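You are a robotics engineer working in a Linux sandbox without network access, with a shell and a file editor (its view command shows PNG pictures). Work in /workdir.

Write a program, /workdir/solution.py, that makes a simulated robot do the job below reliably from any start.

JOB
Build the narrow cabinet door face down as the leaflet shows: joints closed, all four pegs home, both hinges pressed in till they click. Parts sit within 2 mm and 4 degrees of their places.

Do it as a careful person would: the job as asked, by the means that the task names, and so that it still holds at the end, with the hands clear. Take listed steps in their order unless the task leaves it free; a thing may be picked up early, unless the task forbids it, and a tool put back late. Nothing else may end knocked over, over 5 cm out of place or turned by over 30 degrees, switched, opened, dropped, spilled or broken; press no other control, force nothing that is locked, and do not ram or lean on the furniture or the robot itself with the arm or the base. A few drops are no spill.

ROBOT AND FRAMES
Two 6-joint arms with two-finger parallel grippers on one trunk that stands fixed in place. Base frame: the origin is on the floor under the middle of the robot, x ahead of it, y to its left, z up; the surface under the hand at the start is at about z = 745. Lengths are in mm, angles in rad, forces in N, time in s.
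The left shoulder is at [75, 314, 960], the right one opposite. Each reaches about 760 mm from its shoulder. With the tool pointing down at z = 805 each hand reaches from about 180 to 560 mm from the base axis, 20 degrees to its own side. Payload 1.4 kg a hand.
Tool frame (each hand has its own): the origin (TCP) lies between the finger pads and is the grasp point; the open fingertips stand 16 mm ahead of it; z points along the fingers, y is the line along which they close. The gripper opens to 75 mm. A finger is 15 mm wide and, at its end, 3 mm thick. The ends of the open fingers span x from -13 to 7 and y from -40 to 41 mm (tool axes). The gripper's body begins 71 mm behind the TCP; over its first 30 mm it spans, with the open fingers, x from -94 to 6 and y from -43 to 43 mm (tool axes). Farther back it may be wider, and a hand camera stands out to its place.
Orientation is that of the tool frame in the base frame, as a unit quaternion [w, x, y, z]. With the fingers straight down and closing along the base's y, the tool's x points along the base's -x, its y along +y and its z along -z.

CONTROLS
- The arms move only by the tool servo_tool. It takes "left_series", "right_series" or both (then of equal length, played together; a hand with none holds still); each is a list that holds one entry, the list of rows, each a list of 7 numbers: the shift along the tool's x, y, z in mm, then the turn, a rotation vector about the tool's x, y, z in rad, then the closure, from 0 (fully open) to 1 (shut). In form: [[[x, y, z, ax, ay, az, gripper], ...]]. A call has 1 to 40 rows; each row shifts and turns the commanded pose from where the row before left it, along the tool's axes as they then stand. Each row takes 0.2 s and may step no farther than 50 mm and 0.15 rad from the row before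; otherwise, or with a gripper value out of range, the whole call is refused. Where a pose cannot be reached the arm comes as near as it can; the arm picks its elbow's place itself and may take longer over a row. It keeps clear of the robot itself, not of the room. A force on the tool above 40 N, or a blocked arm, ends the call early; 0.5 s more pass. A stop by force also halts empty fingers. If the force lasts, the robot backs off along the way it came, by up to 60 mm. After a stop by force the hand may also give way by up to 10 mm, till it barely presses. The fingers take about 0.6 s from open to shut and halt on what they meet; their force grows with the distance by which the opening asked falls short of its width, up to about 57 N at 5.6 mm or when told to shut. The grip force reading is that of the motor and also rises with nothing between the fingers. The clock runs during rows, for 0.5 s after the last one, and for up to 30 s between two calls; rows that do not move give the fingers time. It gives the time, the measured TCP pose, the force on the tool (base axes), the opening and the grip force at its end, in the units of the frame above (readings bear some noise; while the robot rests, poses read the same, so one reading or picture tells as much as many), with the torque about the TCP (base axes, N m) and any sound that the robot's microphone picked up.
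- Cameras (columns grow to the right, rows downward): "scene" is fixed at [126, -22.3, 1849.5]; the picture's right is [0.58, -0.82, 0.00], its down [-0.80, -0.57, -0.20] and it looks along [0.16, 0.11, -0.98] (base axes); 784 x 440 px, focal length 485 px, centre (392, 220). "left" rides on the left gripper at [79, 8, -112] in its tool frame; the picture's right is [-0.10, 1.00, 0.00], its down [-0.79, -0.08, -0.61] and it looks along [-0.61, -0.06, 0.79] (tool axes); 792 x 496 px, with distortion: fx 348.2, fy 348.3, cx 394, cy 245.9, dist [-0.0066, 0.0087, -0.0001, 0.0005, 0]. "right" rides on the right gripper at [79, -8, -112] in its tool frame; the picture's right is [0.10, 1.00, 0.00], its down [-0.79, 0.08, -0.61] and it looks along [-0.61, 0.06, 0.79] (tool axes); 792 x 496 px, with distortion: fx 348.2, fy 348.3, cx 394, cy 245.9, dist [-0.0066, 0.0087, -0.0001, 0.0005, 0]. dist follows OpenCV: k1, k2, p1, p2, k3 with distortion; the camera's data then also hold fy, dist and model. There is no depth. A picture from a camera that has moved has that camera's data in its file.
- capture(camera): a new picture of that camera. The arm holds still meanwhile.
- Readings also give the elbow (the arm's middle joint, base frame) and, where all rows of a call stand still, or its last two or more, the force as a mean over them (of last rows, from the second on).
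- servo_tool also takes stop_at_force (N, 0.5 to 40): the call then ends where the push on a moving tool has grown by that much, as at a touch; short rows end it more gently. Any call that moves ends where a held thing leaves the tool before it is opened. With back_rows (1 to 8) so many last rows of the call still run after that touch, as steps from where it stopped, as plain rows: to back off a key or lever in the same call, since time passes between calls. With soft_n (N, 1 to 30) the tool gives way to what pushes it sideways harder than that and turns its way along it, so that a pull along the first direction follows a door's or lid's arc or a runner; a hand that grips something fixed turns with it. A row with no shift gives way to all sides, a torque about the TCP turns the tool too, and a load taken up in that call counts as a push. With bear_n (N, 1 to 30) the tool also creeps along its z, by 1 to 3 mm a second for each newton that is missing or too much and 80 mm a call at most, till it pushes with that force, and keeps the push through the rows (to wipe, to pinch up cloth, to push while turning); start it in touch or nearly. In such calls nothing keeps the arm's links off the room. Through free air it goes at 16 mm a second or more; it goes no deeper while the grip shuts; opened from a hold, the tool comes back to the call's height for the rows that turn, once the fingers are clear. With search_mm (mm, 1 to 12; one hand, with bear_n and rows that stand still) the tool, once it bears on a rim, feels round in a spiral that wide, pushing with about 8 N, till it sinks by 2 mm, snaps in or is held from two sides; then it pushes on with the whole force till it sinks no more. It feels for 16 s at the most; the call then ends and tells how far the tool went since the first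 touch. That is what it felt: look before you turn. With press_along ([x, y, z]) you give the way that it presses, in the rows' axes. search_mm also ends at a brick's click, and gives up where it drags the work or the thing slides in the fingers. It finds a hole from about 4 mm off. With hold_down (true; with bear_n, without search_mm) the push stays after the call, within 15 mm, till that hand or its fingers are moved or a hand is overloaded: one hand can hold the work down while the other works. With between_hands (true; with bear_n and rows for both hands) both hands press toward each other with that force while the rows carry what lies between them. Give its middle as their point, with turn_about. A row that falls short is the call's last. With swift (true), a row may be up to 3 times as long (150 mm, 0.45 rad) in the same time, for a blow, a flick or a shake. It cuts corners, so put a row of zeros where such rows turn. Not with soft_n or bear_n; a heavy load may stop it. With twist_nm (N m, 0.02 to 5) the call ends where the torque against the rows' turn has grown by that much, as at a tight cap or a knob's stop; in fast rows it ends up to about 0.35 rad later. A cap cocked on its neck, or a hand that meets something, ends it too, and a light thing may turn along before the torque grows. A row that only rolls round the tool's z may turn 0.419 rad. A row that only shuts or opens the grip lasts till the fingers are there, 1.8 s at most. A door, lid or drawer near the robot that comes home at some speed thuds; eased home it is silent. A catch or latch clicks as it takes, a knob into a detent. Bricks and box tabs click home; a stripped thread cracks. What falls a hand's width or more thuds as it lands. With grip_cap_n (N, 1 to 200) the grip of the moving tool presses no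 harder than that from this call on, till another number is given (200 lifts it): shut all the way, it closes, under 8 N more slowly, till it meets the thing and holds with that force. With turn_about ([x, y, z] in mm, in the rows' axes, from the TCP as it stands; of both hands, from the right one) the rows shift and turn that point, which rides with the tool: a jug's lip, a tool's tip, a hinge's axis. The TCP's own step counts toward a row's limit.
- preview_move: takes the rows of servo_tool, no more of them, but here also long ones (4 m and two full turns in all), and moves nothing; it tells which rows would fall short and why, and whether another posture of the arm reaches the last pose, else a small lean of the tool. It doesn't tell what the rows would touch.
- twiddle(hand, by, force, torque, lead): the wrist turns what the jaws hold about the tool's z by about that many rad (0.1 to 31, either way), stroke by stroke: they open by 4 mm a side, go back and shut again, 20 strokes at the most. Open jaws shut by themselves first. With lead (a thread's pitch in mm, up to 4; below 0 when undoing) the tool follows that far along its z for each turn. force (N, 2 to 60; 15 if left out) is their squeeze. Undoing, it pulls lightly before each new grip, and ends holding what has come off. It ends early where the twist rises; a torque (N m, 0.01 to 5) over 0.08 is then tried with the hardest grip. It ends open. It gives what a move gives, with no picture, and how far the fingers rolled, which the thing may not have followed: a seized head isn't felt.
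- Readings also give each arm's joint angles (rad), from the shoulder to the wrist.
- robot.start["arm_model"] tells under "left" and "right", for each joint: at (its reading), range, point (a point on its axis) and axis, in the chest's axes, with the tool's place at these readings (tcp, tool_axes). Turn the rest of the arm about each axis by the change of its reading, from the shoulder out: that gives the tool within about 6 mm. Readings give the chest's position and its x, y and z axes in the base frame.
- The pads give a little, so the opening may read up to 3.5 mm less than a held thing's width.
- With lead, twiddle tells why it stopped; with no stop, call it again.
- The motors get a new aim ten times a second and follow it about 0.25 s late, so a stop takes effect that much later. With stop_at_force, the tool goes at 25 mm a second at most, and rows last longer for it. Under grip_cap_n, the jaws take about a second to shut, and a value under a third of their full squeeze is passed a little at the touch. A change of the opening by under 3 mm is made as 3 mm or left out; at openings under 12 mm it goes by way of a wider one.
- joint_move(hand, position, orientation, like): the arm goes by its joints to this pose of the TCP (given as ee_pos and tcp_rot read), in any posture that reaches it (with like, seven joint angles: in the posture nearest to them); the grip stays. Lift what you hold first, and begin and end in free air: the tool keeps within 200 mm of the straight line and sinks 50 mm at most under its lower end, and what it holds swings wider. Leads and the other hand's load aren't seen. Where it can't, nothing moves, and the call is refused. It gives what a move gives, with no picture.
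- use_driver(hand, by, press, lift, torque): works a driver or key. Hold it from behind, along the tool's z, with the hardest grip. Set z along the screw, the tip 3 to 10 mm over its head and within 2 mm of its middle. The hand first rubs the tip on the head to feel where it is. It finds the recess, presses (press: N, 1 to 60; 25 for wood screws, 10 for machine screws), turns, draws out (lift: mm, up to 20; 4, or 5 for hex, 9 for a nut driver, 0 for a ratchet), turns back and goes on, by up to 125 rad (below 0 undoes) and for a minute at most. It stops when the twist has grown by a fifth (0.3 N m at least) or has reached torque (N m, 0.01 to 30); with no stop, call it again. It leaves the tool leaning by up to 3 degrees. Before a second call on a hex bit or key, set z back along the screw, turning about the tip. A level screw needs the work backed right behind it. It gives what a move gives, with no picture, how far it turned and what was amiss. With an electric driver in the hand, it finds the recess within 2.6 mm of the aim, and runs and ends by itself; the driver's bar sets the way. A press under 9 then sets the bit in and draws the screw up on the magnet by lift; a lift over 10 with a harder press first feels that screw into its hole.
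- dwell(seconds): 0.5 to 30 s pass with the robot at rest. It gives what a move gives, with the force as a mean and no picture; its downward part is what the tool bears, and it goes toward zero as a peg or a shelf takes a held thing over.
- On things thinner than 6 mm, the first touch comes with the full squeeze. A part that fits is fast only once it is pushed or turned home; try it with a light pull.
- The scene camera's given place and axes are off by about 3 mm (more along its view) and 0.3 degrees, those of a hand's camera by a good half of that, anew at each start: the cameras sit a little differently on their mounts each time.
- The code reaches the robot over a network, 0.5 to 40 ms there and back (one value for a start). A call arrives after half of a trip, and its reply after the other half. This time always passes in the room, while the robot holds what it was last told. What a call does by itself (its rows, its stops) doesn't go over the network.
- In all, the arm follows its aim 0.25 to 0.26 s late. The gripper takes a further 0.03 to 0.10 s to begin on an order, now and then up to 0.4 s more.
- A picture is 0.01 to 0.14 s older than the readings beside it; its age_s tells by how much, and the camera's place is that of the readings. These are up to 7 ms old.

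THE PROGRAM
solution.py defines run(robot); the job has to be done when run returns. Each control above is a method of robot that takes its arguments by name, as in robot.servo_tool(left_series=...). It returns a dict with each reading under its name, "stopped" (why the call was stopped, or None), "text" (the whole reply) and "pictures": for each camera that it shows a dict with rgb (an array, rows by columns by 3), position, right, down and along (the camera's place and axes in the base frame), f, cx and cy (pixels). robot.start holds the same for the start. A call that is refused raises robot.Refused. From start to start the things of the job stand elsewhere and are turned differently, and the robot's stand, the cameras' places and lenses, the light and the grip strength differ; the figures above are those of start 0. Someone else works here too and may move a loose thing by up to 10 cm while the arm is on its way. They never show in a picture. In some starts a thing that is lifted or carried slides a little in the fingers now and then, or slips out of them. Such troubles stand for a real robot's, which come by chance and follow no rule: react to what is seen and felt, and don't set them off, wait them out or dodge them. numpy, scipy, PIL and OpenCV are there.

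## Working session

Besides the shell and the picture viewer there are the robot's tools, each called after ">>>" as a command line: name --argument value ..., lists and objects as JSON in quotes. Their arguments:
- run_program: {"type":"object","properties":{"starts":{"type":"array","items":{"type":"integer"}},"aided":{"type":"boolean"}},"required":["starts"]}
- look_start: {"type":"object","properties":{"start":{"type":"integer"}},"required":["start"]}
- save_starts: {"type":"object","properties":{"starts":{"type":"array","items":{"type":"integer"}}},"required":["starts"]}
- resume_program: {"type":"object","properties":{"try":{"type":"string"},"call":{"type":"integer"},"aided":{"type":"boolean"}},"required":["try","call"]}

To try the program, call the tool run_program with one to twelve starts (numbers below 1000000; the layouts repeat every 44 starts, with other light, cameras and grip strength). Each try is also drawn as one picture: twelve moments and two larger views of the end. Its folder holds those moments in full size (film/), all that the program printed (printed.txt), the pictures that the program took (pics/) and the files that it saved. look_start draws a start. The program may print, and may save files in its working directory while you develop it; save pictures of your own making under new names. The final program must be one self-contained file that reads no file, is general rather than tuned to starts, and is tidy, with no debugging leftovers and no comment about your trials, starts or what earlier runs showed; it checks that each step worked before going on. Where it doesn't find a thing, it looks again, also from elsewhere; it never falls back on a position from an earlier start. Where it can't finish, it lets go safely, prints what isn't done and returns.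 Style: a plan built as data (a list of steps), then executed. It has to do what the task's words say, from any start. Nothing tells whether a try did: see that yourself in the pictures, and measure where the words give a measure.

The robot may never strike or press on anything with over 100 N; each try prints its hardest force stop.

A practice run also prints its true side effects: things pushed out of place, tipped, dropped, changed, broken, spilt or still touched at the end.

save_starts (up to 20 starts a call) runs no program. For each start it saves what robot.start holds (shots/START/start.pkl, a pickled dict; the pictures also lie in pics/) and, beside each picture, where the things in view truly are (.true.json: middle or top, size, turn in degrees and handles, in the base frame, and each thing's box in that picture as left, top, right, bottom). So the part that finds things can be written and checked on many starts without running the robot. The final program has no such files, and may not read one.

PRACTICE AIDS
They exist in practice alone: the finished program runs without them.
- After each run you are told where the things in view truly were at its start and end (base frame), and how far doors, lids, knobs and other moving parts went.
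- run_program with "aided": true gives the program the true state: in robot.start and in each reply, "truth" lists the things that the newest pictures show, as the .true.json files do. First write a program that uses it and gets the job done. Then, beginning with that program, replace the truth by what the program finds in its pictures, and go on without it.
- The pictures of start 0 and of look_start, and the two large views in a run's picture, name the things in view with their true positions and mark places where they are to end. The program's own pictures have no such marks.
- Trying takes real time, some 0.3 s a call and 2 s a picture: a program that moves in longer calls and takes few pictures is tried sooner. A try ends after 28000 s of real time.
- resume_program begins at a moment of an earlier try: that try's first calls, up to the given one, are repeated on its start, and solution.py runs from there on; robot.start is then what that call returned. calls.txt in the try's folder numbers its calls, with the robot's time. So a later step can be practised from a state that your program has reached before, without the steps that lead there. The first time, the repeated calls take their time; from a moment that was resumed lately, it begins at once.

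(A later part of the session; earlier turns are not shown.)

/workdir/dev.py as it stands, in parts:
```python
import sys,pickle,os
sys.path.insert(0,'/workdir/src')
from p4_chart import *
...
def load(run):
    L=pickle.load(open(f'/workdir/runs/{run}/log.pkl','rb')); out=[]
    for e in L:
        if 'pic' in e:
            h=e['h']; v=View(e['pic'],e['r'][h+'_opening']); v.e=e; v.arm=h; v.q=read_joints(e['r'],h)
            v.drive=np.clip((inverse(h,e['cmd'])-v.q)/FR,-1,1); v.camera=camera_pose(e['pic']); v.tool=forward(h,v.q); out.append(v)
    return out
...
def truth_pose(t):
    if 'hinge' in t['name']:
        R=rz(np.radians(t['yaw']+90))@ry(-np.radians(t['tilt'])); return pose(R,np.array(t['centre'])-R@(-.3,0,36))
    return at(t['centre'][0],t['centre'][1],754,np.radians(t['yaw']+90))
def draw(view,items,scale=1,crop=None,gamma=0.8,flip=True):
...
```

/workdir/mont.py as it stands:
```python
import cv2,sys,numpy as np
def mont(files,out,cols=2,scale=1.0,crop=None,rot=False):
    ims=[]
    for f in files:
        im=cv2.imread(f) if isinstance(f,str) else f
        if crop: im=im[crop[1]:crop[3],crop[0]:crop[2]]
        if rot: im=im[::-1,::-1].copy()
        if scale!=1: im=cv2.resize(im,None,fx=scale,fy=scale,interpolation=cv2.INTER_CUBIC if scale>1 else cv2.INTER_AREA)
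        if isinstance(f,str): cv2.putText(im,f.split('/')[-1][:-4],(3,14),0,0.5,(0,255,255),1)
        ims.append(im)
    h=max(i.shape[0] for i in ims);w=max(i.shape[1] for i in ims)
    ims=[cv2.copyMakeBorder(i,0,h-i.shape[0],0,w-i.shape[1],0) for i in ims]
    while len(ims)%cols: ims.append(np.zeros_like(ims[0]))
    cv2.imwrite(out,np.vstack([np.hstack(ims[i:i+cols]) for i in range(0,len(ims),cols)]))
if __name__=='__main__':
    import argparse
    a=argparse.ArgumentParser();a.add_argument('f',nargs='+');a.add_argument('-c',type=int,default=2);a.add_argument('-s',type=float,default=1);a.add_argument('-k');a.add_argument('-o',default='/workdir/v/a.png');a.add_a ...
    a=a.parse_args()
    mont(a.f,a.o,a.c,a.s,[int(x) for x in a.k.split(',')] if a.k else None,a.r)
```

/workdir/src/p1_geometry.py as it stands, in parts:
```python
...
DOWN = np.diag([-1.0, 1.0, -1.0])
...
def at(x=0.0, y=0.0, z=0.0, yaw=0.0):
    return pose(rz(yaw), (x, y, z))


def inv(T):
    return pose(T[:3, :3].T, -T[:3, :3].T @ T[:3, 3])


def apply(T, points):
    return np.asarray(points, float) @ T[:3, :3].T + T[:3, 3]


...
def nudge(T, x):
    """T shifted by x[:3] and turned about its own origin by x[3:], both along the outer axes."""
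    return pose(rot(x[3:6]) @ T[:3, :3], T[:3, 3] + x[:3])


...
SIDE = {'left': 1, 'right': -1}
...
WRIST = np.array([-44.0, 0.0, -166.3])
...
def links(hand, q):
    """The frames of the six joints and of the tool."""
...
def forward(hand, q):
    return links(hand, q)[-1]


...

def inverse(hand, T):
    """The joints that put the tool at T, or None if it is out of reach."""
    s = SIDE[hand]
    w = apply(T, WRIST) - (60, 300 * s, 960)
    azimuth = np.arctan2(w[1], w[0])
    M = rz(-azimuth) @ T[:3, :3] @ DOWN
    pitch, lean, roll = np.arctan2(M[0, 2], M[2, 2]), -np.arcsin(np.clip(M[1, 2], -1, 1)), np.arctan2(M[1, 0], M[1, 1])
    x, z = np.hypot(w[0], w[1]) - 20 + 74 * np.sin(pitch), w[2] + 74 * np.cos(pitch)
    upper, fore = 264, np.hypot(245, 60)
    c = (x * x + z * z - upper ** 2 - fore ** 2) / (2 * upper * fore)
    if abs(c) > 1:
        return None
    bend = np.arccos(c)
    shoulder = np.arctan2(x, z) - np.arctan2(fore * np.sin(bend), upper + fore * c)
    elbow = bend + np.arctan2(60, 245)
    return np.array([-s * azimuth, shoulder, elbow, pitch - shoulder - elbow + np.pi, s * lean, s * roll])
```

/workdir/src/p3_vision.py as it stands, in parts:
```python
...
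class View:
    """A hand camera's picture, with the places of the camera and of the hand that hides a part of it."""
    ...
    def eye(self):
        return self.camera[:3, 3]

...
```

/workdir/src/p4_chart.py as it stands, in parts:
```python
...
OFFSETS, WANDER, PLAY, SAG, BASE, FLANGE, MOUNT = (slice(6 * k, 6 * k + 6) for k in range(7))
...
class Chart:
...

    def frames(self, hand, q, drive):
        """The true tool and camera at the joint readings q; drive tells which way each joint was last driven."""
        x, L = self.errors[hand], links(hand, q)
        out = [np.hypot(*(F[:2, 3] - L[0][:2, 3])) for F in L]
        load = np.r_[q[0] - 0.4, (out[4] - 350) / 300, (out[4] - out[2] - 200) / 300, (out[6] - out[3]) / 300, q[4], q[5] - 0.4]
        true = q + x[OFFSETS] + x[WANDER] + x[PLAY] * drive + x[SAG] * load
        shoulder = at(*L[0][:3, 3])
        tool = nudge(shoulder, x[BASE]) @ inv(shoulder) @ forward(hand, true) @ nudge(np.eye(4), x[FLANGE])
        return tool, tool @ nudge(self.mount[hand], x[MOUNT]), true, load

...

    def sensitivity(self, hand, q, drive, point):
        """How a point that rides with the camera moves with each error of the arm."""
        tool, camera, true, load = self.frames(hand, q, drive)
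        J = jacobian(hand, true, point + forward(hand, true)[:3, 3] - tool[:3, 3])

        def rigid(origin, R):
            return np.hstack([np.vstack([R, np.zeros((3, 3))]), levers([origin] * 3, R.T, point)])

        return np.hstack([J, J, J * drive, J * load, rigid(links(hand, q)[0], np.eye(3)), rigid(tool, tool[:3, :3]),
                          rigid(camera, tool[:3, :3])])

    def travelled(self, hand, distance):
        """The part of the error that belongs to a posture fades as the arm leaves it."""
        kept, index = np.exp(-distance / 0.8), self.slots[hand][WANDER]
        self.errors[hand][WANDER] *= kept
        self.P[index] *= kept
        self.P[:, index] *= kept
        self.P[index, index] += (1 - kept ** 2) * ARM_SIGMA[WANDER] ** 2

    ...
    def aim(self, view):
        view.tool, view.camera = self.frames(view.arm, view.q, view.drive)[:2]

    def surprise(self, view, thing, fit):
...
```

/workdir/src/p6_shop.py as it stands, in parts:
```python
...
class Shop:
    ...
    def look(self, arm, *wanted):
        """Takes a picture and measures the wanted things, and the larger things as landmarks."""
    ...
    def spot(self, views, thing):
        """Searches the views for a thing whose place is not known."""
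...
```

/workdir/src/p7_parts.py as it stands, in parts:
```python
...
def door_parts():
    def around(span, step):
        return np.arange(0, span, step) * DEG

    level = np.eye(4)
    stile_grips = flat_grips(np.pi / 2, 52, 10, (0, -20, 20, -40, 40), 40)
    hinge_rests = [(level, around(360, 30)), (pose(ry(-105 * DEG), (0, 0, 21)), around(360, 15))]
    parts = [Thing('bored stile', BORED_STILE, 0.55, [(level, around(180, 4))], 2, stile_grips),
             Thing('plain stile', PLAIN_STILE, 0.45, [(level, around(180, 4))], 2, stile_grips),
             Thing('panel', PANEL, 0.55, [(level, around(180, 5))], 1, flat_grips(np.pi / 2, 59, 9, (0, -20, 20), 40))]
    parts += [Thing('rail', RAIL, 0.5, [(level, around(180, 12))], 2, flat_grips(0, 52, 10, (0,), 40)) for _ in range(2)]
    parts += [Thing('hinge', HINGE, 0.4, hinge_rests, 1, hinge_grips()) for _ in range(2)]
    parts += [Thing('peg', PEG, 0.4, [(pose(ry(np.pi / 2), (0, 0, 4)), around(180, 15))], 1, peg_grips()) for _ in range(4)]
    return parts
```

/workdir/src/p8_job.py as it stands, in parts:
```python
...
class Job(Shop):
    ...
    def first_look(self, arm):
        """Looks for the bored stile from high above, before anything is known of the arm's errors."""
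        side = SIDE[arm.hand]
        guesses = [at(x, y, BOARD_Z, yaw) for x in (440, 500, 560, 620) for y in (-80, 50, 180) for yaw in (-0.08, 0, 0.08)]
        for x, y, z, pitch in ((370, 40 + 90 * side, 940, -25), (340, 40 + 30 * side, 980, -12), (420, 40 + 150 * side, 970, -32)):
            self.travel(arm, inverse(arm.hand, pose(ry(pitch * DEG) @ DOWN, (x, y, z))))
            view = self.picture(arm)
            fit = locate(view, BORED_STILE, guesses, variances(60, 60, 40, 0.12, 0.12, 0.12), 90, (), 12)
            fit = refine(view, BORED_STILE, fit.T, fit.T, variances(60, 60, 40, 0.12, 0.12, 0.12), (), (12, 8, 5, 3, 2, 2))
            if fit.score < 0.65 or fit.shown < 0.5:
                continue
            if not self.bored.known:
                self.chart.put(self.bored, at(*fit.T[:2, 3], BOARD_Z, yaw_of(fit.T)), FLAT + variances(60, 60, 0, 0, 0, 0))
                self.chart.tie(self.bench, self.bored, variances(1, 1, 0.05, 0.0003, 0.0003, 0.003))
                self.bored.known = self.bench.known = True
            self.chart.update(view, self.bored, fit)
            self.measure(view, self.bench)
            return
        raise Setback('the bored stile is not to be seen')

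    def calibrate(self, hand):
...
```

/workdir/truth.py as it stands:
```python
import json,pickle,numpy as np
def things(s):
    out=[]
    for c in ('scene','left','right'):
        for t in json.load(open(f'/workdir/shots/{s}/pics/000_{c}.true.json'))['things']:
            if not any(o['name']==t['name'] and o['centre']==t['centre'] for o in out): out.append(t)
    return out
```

```bash
cd /workdir && cat > replay.py <<'EOF'
"""perception-only replay of a logged run"""
import sys,pickle,time,glob
sys.path.insert(0,'/workdir/src')
from p8_job import *
from dev import truth_pose,draw,mont
np.set_printoptions(precision=2,suppress=True,linewidth=200)
class Fake:
    def __init__(s,start): s.start=start
def replay(run,verbose=False):
    L=pickle.load(open(f'/workdir/runs/{run}/log.pkl','rb'))
    J=Job(Fake(L['start'])); it=iter(L['shots']); J.all=[]; J.truth={}
    def picture(arm):
        s=next(it); assert s['arm']==arm.hand
        J.chart.travelled(arm.hand,np.linalg.norm(s['q']-arm.q)); arm.q=s['q']
        v=View(s['pic'],s['opening']); v.arm,v.q,v.drive,v.seen,v.load=s['arm'],s['q'],s['drive'],{},[]
        v.truth=s['truth']; J.chart.aim(v); J.all.append(v)
        for t in s['truth'] or []: J.truth[(t['name'],tuple(t['centre']))]=t
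        return v
    J.picture=picture; J.travel=lambda arm,q:None
    J.look_at=lambda point,distance,*wanted,arms=None,**k: J.look(arms[0],*wanted)
    for h in ('right','left'): J.calibrate(h)
    return J
def err(J,thing):
    key={'bored stile':'bored','plain stile':'plain','panel':'panel','rail':'rail','hinge':'hinge','peg':'peg','bench':'bored'}[thing.name]
    c=[truth_pose(t) for t in J.truth.values() if key in t['name']]
    if not c: return None
    T=min(c,key=lambda T:np.linalg.norm(T[:3,3]-thing.T[:3,3])); g=gap(T,thing.T)
    if key in('rail','panel'): g=min([gap(T@at(yaw=a),thing.T) for a in(0,np.pi)],key=lambda g:np.linalg.norm(g[3:]))
    g[3:]/=DEG; return g
if __name__=='__main__':
    for run in sys.argv[1:]:
        J=replay(run)
        print(run,'bored',err(J,J.bored),'bench',err(J,J.bench))
        print('   ',' '.join('%s%s/%s'%(v.arm[0],*[('%.2f'%v.seen[t].score if t in v.seen else '-') for t in (J.bored,J.bench)]) for v in J.all))
EOF
python3 replay.py 011_start0 $(cd runs; ls -d 012_*)
```

```text
011_start0 bored [13.34 -2.26  0.   -0.    0.01 -0.35] bench [12.66 -2.09 -0.01  0.    0.01 -0.46]
    r-/0.90 r0.94/0.99 r0.94/0.79 r0.94/0.84 r0.93/0.77 r0.90/0.69 r0.85/0.74 l-/0.83 l0.90/0.74 l0.83/0.79 l0.88/0.82 l0.90/0.61 l0.91/0.54 l0.60/0.69
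012_start12 bored [-21.47  -6.42   0.    -0.     0.01  -1.74] bench [-22.21  -6.44  -0.01  -0.     0.01  -1.82]
    r-/0.88 r0.91/0.83 r0.88/0.62 r0.94/0.81 r0.88/0.72 r0.91/- r0.84/0.72 l-/0.88 l0.93/0.73 l0.81/0.76 l0.92/0.71 l0.94/0.86 l0.88/0.88 l0.79/0.85
012_start13 bored [-4.6   4.82  0.    0.    0.01  0.46] bench [-5.1   4.94 -0.02  0.    0.01  0.38]
    r-/0.87 r0.94/0.92 r0.88/0.77 r0.94/0.67 r0.95/0.58 r0.92/0.45 r0.83/0.70 l-/0.83 l0.94/0.77 l0.86/0.83 l0.89/0.84 l0.90/0.60 l0.94/0.55 l0.79/0.75
012_start20 bored [-10.8    1.9    0.     0.     0.    -0.03] bench [-11.49   2.06  -0.01   0.01   0.01  -0.09]
    r-/0.67 r0.83/0.92 r0.83/0.69 r0.85/0.49 r0.86/0.60 r0.79/0.36 r0.69/0.50 l-/0.81 l0.96/0.82 l0.90/0.80 l0.91/0.91 l0.95/0.86 l0.96/0.77 l-/0.89
012_start25 bored [ 3.24 -3.1   0.    0.    0.01 -0.08] bench [ 2.57 -3.18 -0.02  0.    0.01 -0.18]
    r-/0.62 r0.87/0.93 r0.88/0.83 r0.90/0.77 r0.87/0.50 r0.90/0.58 r0.97/0.46 l-/0.72 l0.92/0.82 l0.84/0.80 l0.92/0.75 l0.94/0.79 l0.94/0.70 l0.69/0.79
012_start3 bored [-3.47 -0.53  0.   -0.    0.01 -0.18] bench [-4.06 -0.58 -0.01 -0.    0.01 -0.23]
    r-/0.72 r0.88/0.80 r0.88/0.64 r0.89/0.60 r0.90/0.66 r0.88/0.53 r0.82/0.50 l-/0.64 l0.95/0.81 l0.79/0.81 l0.92/0.72 l0.94/0.73 l0.88/0.84 l0.56/0.76
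012_start30 bored [ 4.94 -7.15  0.   -0.    0.01 -1.35] bench [ 4.25 -7.02 -0.01 -0.    0.01 -1.4 ]
    r-/0.87 r0.92/0.91 r0.97/0.66 r0.94/0.80 r0.96/0.81 r0.92/0.42 r0.85/0.70 l-/0.85 l0.90/0.73 l0.80/0.82 l0.90/0.93 l0.89/0.80 l0.89/0.53 l-/0.84
012_start36 bored [-2.82 -6.33  0.    0.    0.01 -0.46] bench [-3.4  -6.15 -0.02  0.    0.01 -0.54]
    r-/0.83 r0.96/0.92 r0.95/0.71 r0.95/0.47 r0.96/0.53 r0.96/0.43 r0.93/0.75 l-/0.75 l0.94/0.75 l0.86/0.82 l0.91/0.83 l0.95/0.66 l0.95/0.70 l-/0.95
012_start40 bored [-7.47 -6.9   0.    0.    0.01 -0.63] bench [-8.16 -6.75 -0.01  0.    0.01 -0.75]
    r-/0.77 r0.91/0.96 r0.97/0.70 r0.91/0.81 r0.95/0.73 r0.97/0.52 r0.90/0.60 l-/0.63 l0.89/0.78 l0.81/0.77 l0.87/0.33 l0.92/0.55 l0.89/0.44 l0.61/0.54
012_start43 bored [ 1.35  1.78  0.   -0.    0.01  0.69] bench [ 0.8   1.66 -0.01 -0.    0.01  0.6 ]
    r-/0.88 r0.93/0.97 r0.87/0.83 r0.90/0.77 r0.87/0.48 r0.76/- r0.76/0.65 l-/0.84 l0.80/0.70 l0.78/0.71 l0.86/0.88 l0.73/0.83 l0.80/0.49 l0.78/0.70
012_start9 bored [-7.52  0.43  0.   -0.    0.01 -0.21] bench [-8.19  0.42 -0.02 -0.    0.01 -0.29]
    r-/0.94 r0.91/0.97 r0.91/0.73 r0.93/0.81 r0.94/0.71 r0.91/0.65 r0.86/0.75 l-/0.88 l0.93/0.72 l0.78/0.79 l0.90/0.77 l0.90/0.90 l0.78/0.75 l0.73/0.84
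```

```bash
cd /workdir && cat > t_survey.py <<'EOF'
from replay import *
def align(J):
    tb=[truth_pose(t) for t in J.truth.values() if 'bored' in t['name']][0]
    return J.bored.T@inv(tb)
def err2(J,thing):
    A=align(J); key=thing.name.split()[0]
    c=[A@truth_pose(t) for t in J.truth.values() if key in t['name']]
    if not c: return None
    T=min(c,key=lambda T:np.linalg.norm(apply(T,thing.shape.middle)-apply(thing.T,thing.shape.middle)))
    g=gap(T,thing.T)
    if key in('rail','panel'): g=min([gap(T@at(yaw=a),thing.T) for a in(0,np.pi)],key=lambda g:np.linalg.norm(g[3:]))
    g[3:]/=DEG; return g
if __name__=='__main__':
  for run in sys.argv[1:]:
    J=replay(run); print(run)
    for th in J.things[1:7]:
        t=time.process_time(); ok=J.spot(J.views,th)
        sc=[v.seen[th].score for v in J.views if th in v.seen]
        print('  %-12s'%th.name,ok,np.round(sc,2),err2(J,th) if ok else '', '%.1fs'%(time.process_time()-t))
EOF
time python3 t_survey.py 011_start0 012_start12 012_start13 012_start43
```

```text
011_start0
  plain stile  True [0.75] [ 0.84 -0.5   0.02  0.01 -0.01  0.08] 13.6s
  panel        True [0.96] [ 1.48  0.28 -0.04  0.01 -0.01  0.09] 5.6s
  rail         True [0.81] [ 0.2   0.27 -0.02  0.   -0.    0.52] 2.3s
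  rail         True [0.77] [ 0.85 -0.   -0.   -0.   -0.   -0.01] 4.6s
  hinge        True [0.69] [304.71 -61.76  -0.01  -0.    -0.   -90.24] 16.9s
  hinge        True [0.59] [0.37 0.42 1.57 0.26 3.99 0.45] 16.8s
012_start12
  plain stile  True [0.91] [-0.33 -0.76  0.    0.   -0.   -0.02] 11.8s
  panel        True [0.71] [ 0.72 -1.62  0.01 -0.   -0.    0.21] 11.5s
  rail         True [0.82] [ 0.47  1.26  1.81 -4.01  3.05 -0.03] 1.4s
  rail         True [0.95] [-0.07 -1.46  0.04 -0.01 -0.    0.53] 3.1s
  hinge        True [0.56] [ 0.49  0.03 -0.03 -0.01 -0.    0.01] 11.7s
  hinge        True [0.57] [-1.37  0.66  2.59 -0.42  3.4   0.11] 11.5s
012_start13
  plain stile  True [0.81] [ -6.93  -4.4    2.   -11.5   -1.05  -0.49] 13.6s
  panel        True [0.95] [-0.12 -0.29 -0.   -0.   -0.01  0.05] 2.9s
  rail         True [0.76] [-0.74 -0.08 -0.   -0.   -0.01  0.19] 2.4s
  rail         True [0.89] [-0.66 -0.23  0.01 -0.   -0.    0.02] 5.9s
  hinge        True [0.59] [ 0.79  4.36 -4.21  2.44  0.14 -0.26] 13.9s
  hinge        True [0.59] [-0.61 -0.97 -0.91 -1.36 -3.8  -3.06] 12.9s
012_start43
  plain stile  True [0.86] [  -0.46   -4.53   -0.48    0.73  -21.11 -178.68] 13.4s
  panel        True [0.97] [ 0.71  0.06  0.   -0.   -0.01  0.08] 2.8s
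  rail         True [0.71] [ 0.39  0.85  0.01 -0.   -0.01  0.  ] 4.0s
  rail         True [0.85] [ 0.23  0.34  0.01 -0.   -0.    0.31] 5.4s
  hinge        True [0.5] [-0.27  1.51 -0.02 -0.01 -0.    0.08] 11.2s
  hinge        False []  10.6s
real	3m33.635s
user	3m41.240s
sys	0m0.948s
```

```bash
cd /workdir && cat > t2.py <<'EOF'
from t_survey import *
run=sys.argv[1]
J=replay(run)
for th in J.things[1:7]: J.spot(J.views,th)
pickle.dump([(th.T,th.known) for th in J.things],open('/tmp/s.pkl','wb'))
ims=[]
for v in J.views:
    J.chart.aim(v)
    ims.append(draw(v,[(t.shape,t.T,(0,255,0)) for t in J.things+[J.bench] if t.known]))
for h in J.hinges: print(h.known, apply(inv(J.bench.T),h.T[:3,3]) if h.known else '')
mont(ims,'v/a.png',2)
EOF
rm -f v/a.png; python3 t2.py 011_start0
```

```text
True [ 94.63 197.9    0.02]
True [-244.41  204.36   24.19]
```

View /workdir/v/a.png

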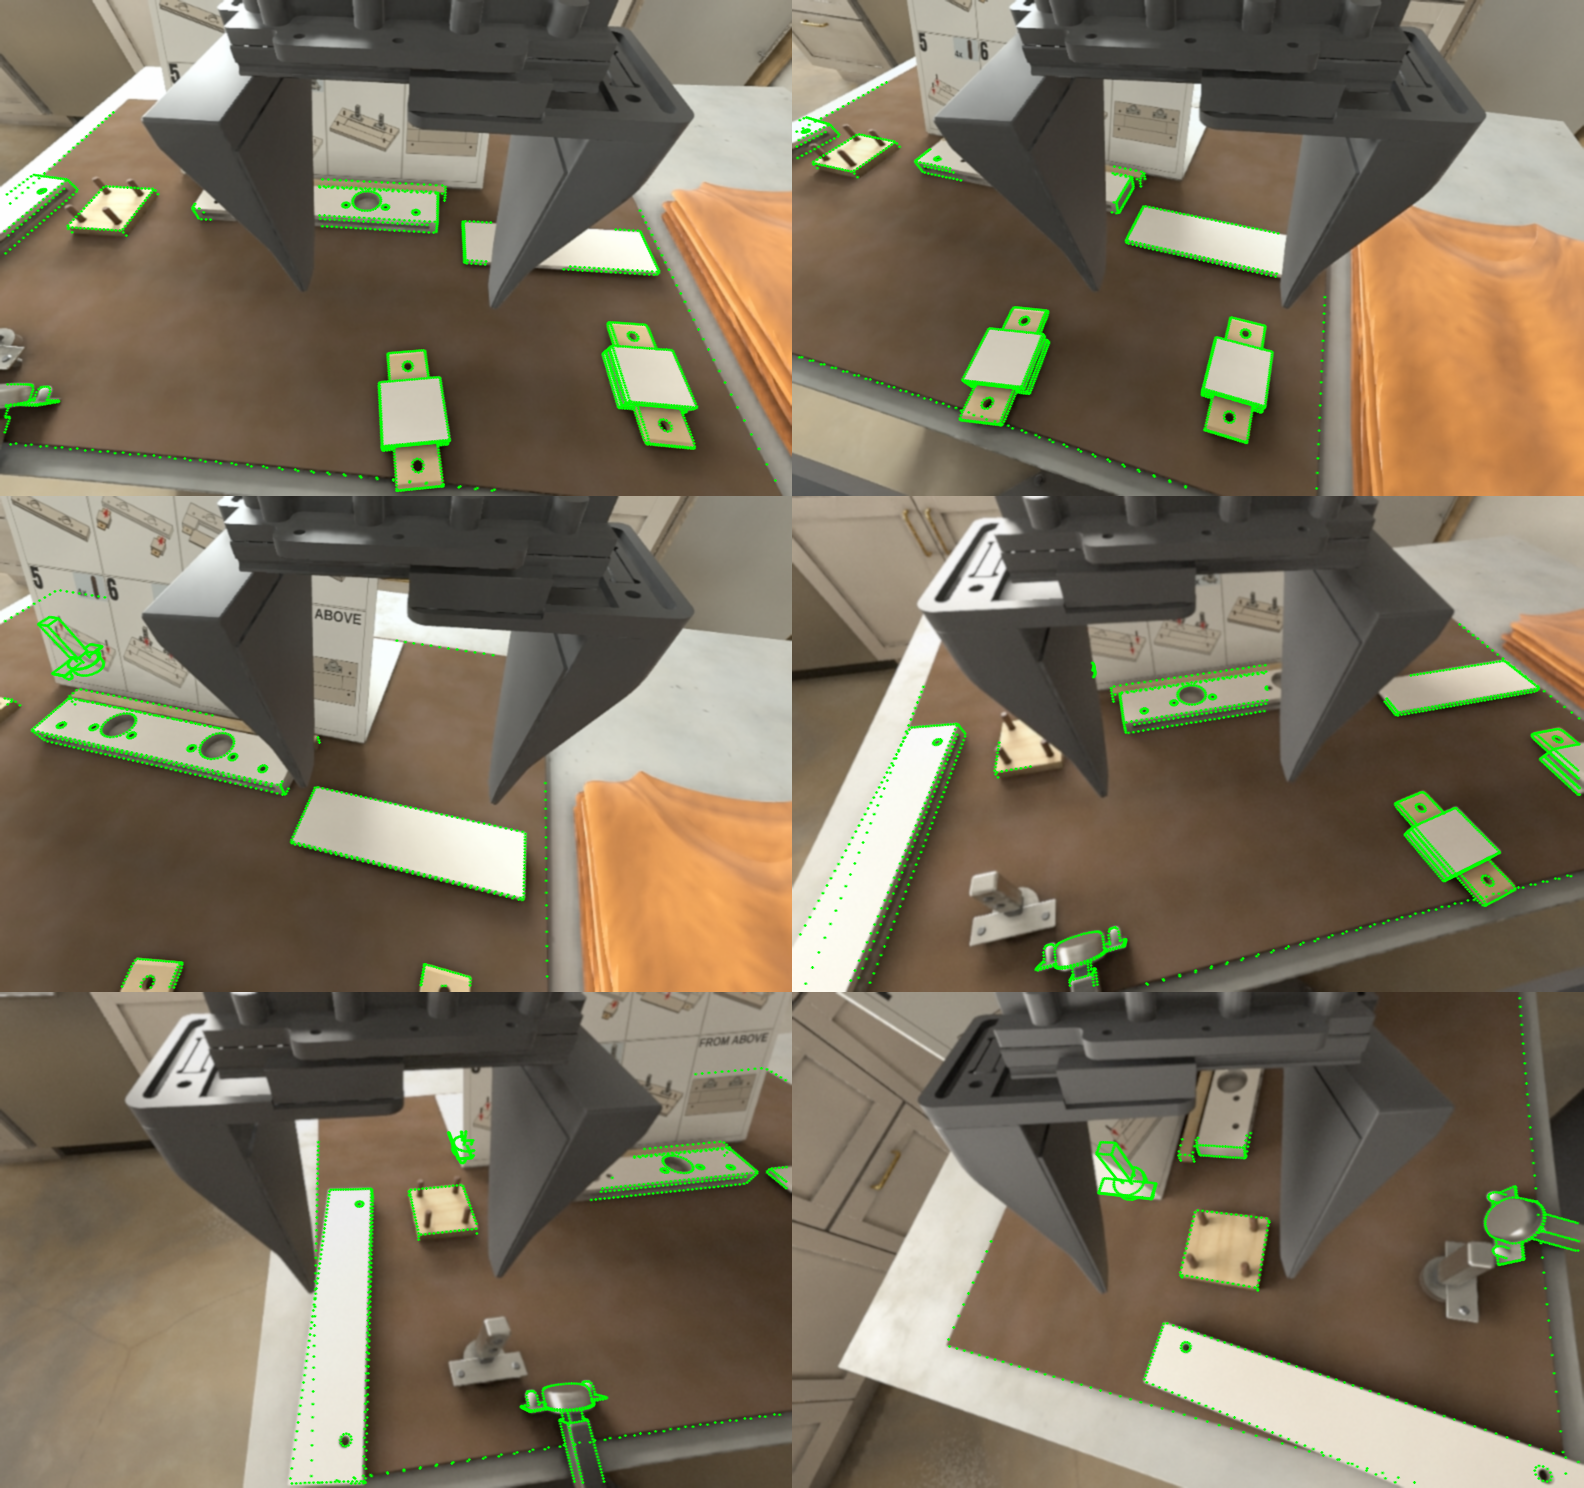

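```bash
cd /workdir && python3 - <<'EOF'
import re
def sub(f,a,b):
    s=open(f).read(); assert a in s,(f,a[:50]); open(f,'w').write(s.replace(a,b,1))
s=open('src/p1_geometry.py').read()
i=s.index('def inverse(hand, T):')
s=s[:i]+'''def inverse(hand, T):
    """The joints that put the tool at T, which may be a stack of poses; NaN where that is out of reach."""
    s = SIDE[hand]
    wx, wy, wz = np.moveaxis(T[..., :3, :3] @ WRIST + T[..., :3, 3] - (60, 300 * s, 960), -1, 0)
    azimuth = np.arctan2(wy, wx)
    M, c, n = T[..., :3, :3] @ DOWN, np.cos(azimuth)[..., None], np.sin(azimuth)[..., None]
    out, across = c * M[..., 0, :] + n * M[..., 1, :], c * M[..., 1, :] - n * M[..., 0, :]
    pitch, lean = np.arctan2(out[..., 2], M[..., 2, 2]), -np.arcsin(np.clip(across[..., 2], -1, 1))
    x, z = np.hypot(wx, wy) - 20 + 74 * np.sin(pitch), wz + 74 * np.cos(pitch)
    upper, fore = 264, np.hypot(245, 60)
    cosine = (x * x + z * z - upper ** 2 - fore ** 2) / (2 * upper * fore)
    bend = np.arccos(np.where(abs(cosine) > 1, np.nan, cosine))
    shoulder = np.arctan2(x, z) - np.arctan2(fore * np.sin(bend), upper + fore * cosine)
    elbow = bend + np.arctan2(60, 245)
    roll = np.arctan2(across[..., 0], across[..., 1])
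    return np.stack([-s * azimuth, shoulder, elbow, pitch - shoulder - elbow + np.pi, s * lean, s * roll], -1)
'''
open('src/p1_geometry.py','w').write(s)

s=open('src/p4_chart.py').read()
i=s.index('    def frames(self'); j=s.index('    def sensitivity')
s=s[:i]+'''    def ends(self, hand):
        """The corrections at the arm's foot and at its tool."""
        x, shoulder = self.errors[hand], at(60, 300 * SIDE[hand], 960)
        return nudge(shoulder, x[BASE]) @ inv(shoulder), nudge(np.eye(4), x[FLANGE])

    def lens(self, hand):
        """The camera in the tool frame."""
        return nudge(self.mount[hand], self.errors[hand][MOUNT])

    def frames(self, hand, q, drive):
        """The true tool, the true joints and their loads at the readings q; drive is the way each joint was last driven."""
        x, L = self.errors[hand], links(hand, q)
        out = [np.hypot(*(F[:2, 3] - L[0][:2, 3])) for F in L]
        load = np.r_[q[0] - 0.4, (out[4] - 350) / 300, (out[4] - out[2] - 200) / 300, (out[6] - out[3]) / 300, q[4], q[5] - 0.4]
        true = q + x[OFFSETS] + x[WANDER] + x[PLAY] * drive + x[SAG] * load
        foot, flange = self.ends(hand)
        return foot @ forward(hand, true) @ flange, true, load

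    def tool(self, hand, q, drive=0.0):
        return self.frames(hand, q, drive)[0]

    def rough_joints(self, hand, T):
        """The readings, but for the sag, at which the tool truly is at T, which may be a stack of poses."""
        foot, flange = self.ends(hand)
        return inverse(hand, inv(foot) @ T @ inv(flange)) - self.errors[hand][OFFSETS] - self.errors[hand][WANDER]

    def joints(self, hand, T):
        """The joint readings at which the tool truly is at T, or None."""
        q = rough = self.rough_joints(hand, T)
        if np.isnan(q).any():
            return None
        for _ in range(2):
            q = rough - self.errors[hand][SAG] * self.frames(hand, q, 0.0)[2]
        return q

'''+s[j:]
s=s.replace('''        tool, camera, true, load = self.frames(hand, q, drive)
''','''        tool, true, load = self.frames(hand, q, drive)
''').replace("rigid(camera, tool[:3, :3])","rigid(tool @ self.lens(hand), tool[:3, :3])")
s=s.replace('''        view.tool, view.camera = self.frames(view.arm, view.q, view.drive)[:2]
''','''        view.tool = self.tool(view.arm, view.q, view.drive)
        view.camera = view.tool @ self.lens(view.arm)
''')
open('src/p4_chart.py','w').write(s)
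EOF
python3 - <<'EOF'
import sys; sys.path.insert(0,'/workdir')
from truth import things
import numpy as np
for s in range(44):
    T=things(s); b=[t for t in T if 'bored' in t['name']]
    if b: print(s,[int(c) for c in b[0]['centre'][:2]],int(b[0]['yaw']+90),end=' | ')
import pickle
L=pickle.load(open('/workdir/runs/011_start0/log.pkl','rb'))
print(); print(L['log'][2][2])
EOF
```

```text
0 [501, 46] 0 | 1 [451, 96] 0 | 2 [561, 115] 0 | 3 [551, 46] 0 | 4 [501, 96] 0 | 5 [451, 46] 0 | 6 [501, 146] 0 | 7 [500, -54] 0 | 8 [551, 96] 0 | 9 [461, 111] 0 | 10 [600, -4] 0 | 11 [455, 61] -1 | 12 [451, 96] 0 | 13 [500, -4] 0 | 14 [501, 46] 0 | 15 [551, 96] 0 | 16 [557, 108] -1 | 17 [607, 12] -1 | 18 [558, -1] 0 | 19 [550, -4] 0 | 20 [559, 7] 1 | 21 [550, -4] 0 | 22 [501, 96] 0 | 23 [451, 96] 0 | 24 [501, 96] 0 | 25 [601, 96] 0 | 26 [556, 3] 0 | 27 [500, -54] 0 | 28 [501, 146] 0 | 29 [560, 99] 0 | 30 [451, 146] 0 | 31 [501, 46] 0 | 32 [501, 96] 0 | 33 [551, 46] 0 | 34 [559, 151] 1 | 35 [550, -4] 0 | 36 [500, -4] 0 | 37 [460, -47] 1 | 38 [560, -42] 0 | 39 [500, -4] 0 | 40 [550, -4] 0 | 41 [450, -4] 0 | 42 [556, 107] 0 | 43 [451, 96] 0 | 
{'stopped': None, 'text': "time: 6.7\nleft_ee_pos: [251.4, 330.8, 1001.9]\nleft_tcp_rot: [0.002, 0.002, 1.0, -0.003]\nleft_ft_force: [-0.5, 0.3, 0.3]\nleft_mean force: [0.07, 0.01, 0.3]\nleft_moment: [0.0, -0.03, 0.01]\nleft_opening: 75.0\nleft_finger_force: 0.1\nleft_joint angles: [-0.133, -0.131, 0.0, 1.861, 1.408, 1.566, -0.138]\nleft_elbow: [46.1, 298.0, 1221.8]\nright_ee_pos: [369.3, -52.4, 933.5]\nright_tcp_rot: [0.21, 0.0, 0.978, -0.007]\nright_ft_force: [-0.3, 0.8, 0.6]\nright_mean force: [-0.17, 0.18, 0.73]\nright_moment: [-0.04, 0.04, 0.03]\nright_opening: 75.0\nright_finger_force: 0.0\nright_joint angles: [0.728, 0.321, 0.0, 1.637, 0.866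, 1.859, 0.681]\nright_elbow: [137.0, -231.1, 1209.9]\nright joints allow a turn about the tool's z of: [1.396, -2.793]\nchest position: [0.1, 0.0, 960.0]\nchest axes: [[1.0, 0.0, 0.0], [0.0, 1.0, 0.0], [0.0, 0.0, 1.0]]", 'time': 6.7, 'left_ee_pos': [251.4, 330.8, 1001.9], 'left_tcp_rot': [0.002, 0.002, 1.0, -0.003], 'left_ft_force': [-0.5, 0.3, 0.3], 'left_mean force': [0.07, 0.01, 0.3], 'left_moment': [0.0, -0.03, 0.01], 'left_opening': 75.0, 'left_finger_force': 0.1, 'left_joint angles': [-0.133, -0.131, 0.0, 1.861, 1.408, 1.566, -0.138], 'left_elbow': [46.1, 298.0, 1221.8], 'right_ee_pos': [369.3, -52.4, 933.5], 'right_tcp_rot': [0.21, 0.0, 0.978, -0.007], 'right_ft_force': [-0.3, 0.8, 0.6], 'right_mean force': [-0.17, 0.18, 0.73], 'right_moment': [-0.04, 0.04, 0.03], 'right_opening': 75.0, 'right_finger_force': 0.0, 'right_joint angles': [0.728, 0.321, 0.0, 1.637, 0.866, 1.859, 0.681], 'right_elbow': [137.0, -231.1, 1209.9], "right joints allow a turn about the tool's z of": [1.396, -2.793], 'chest position': [0.1, 0.0, 960.0], 'chest axes': [[1.0, 0.0, 0.0], [0.0, 1.0, 0.0], [0.0, 0.0, 1.0]]}
```

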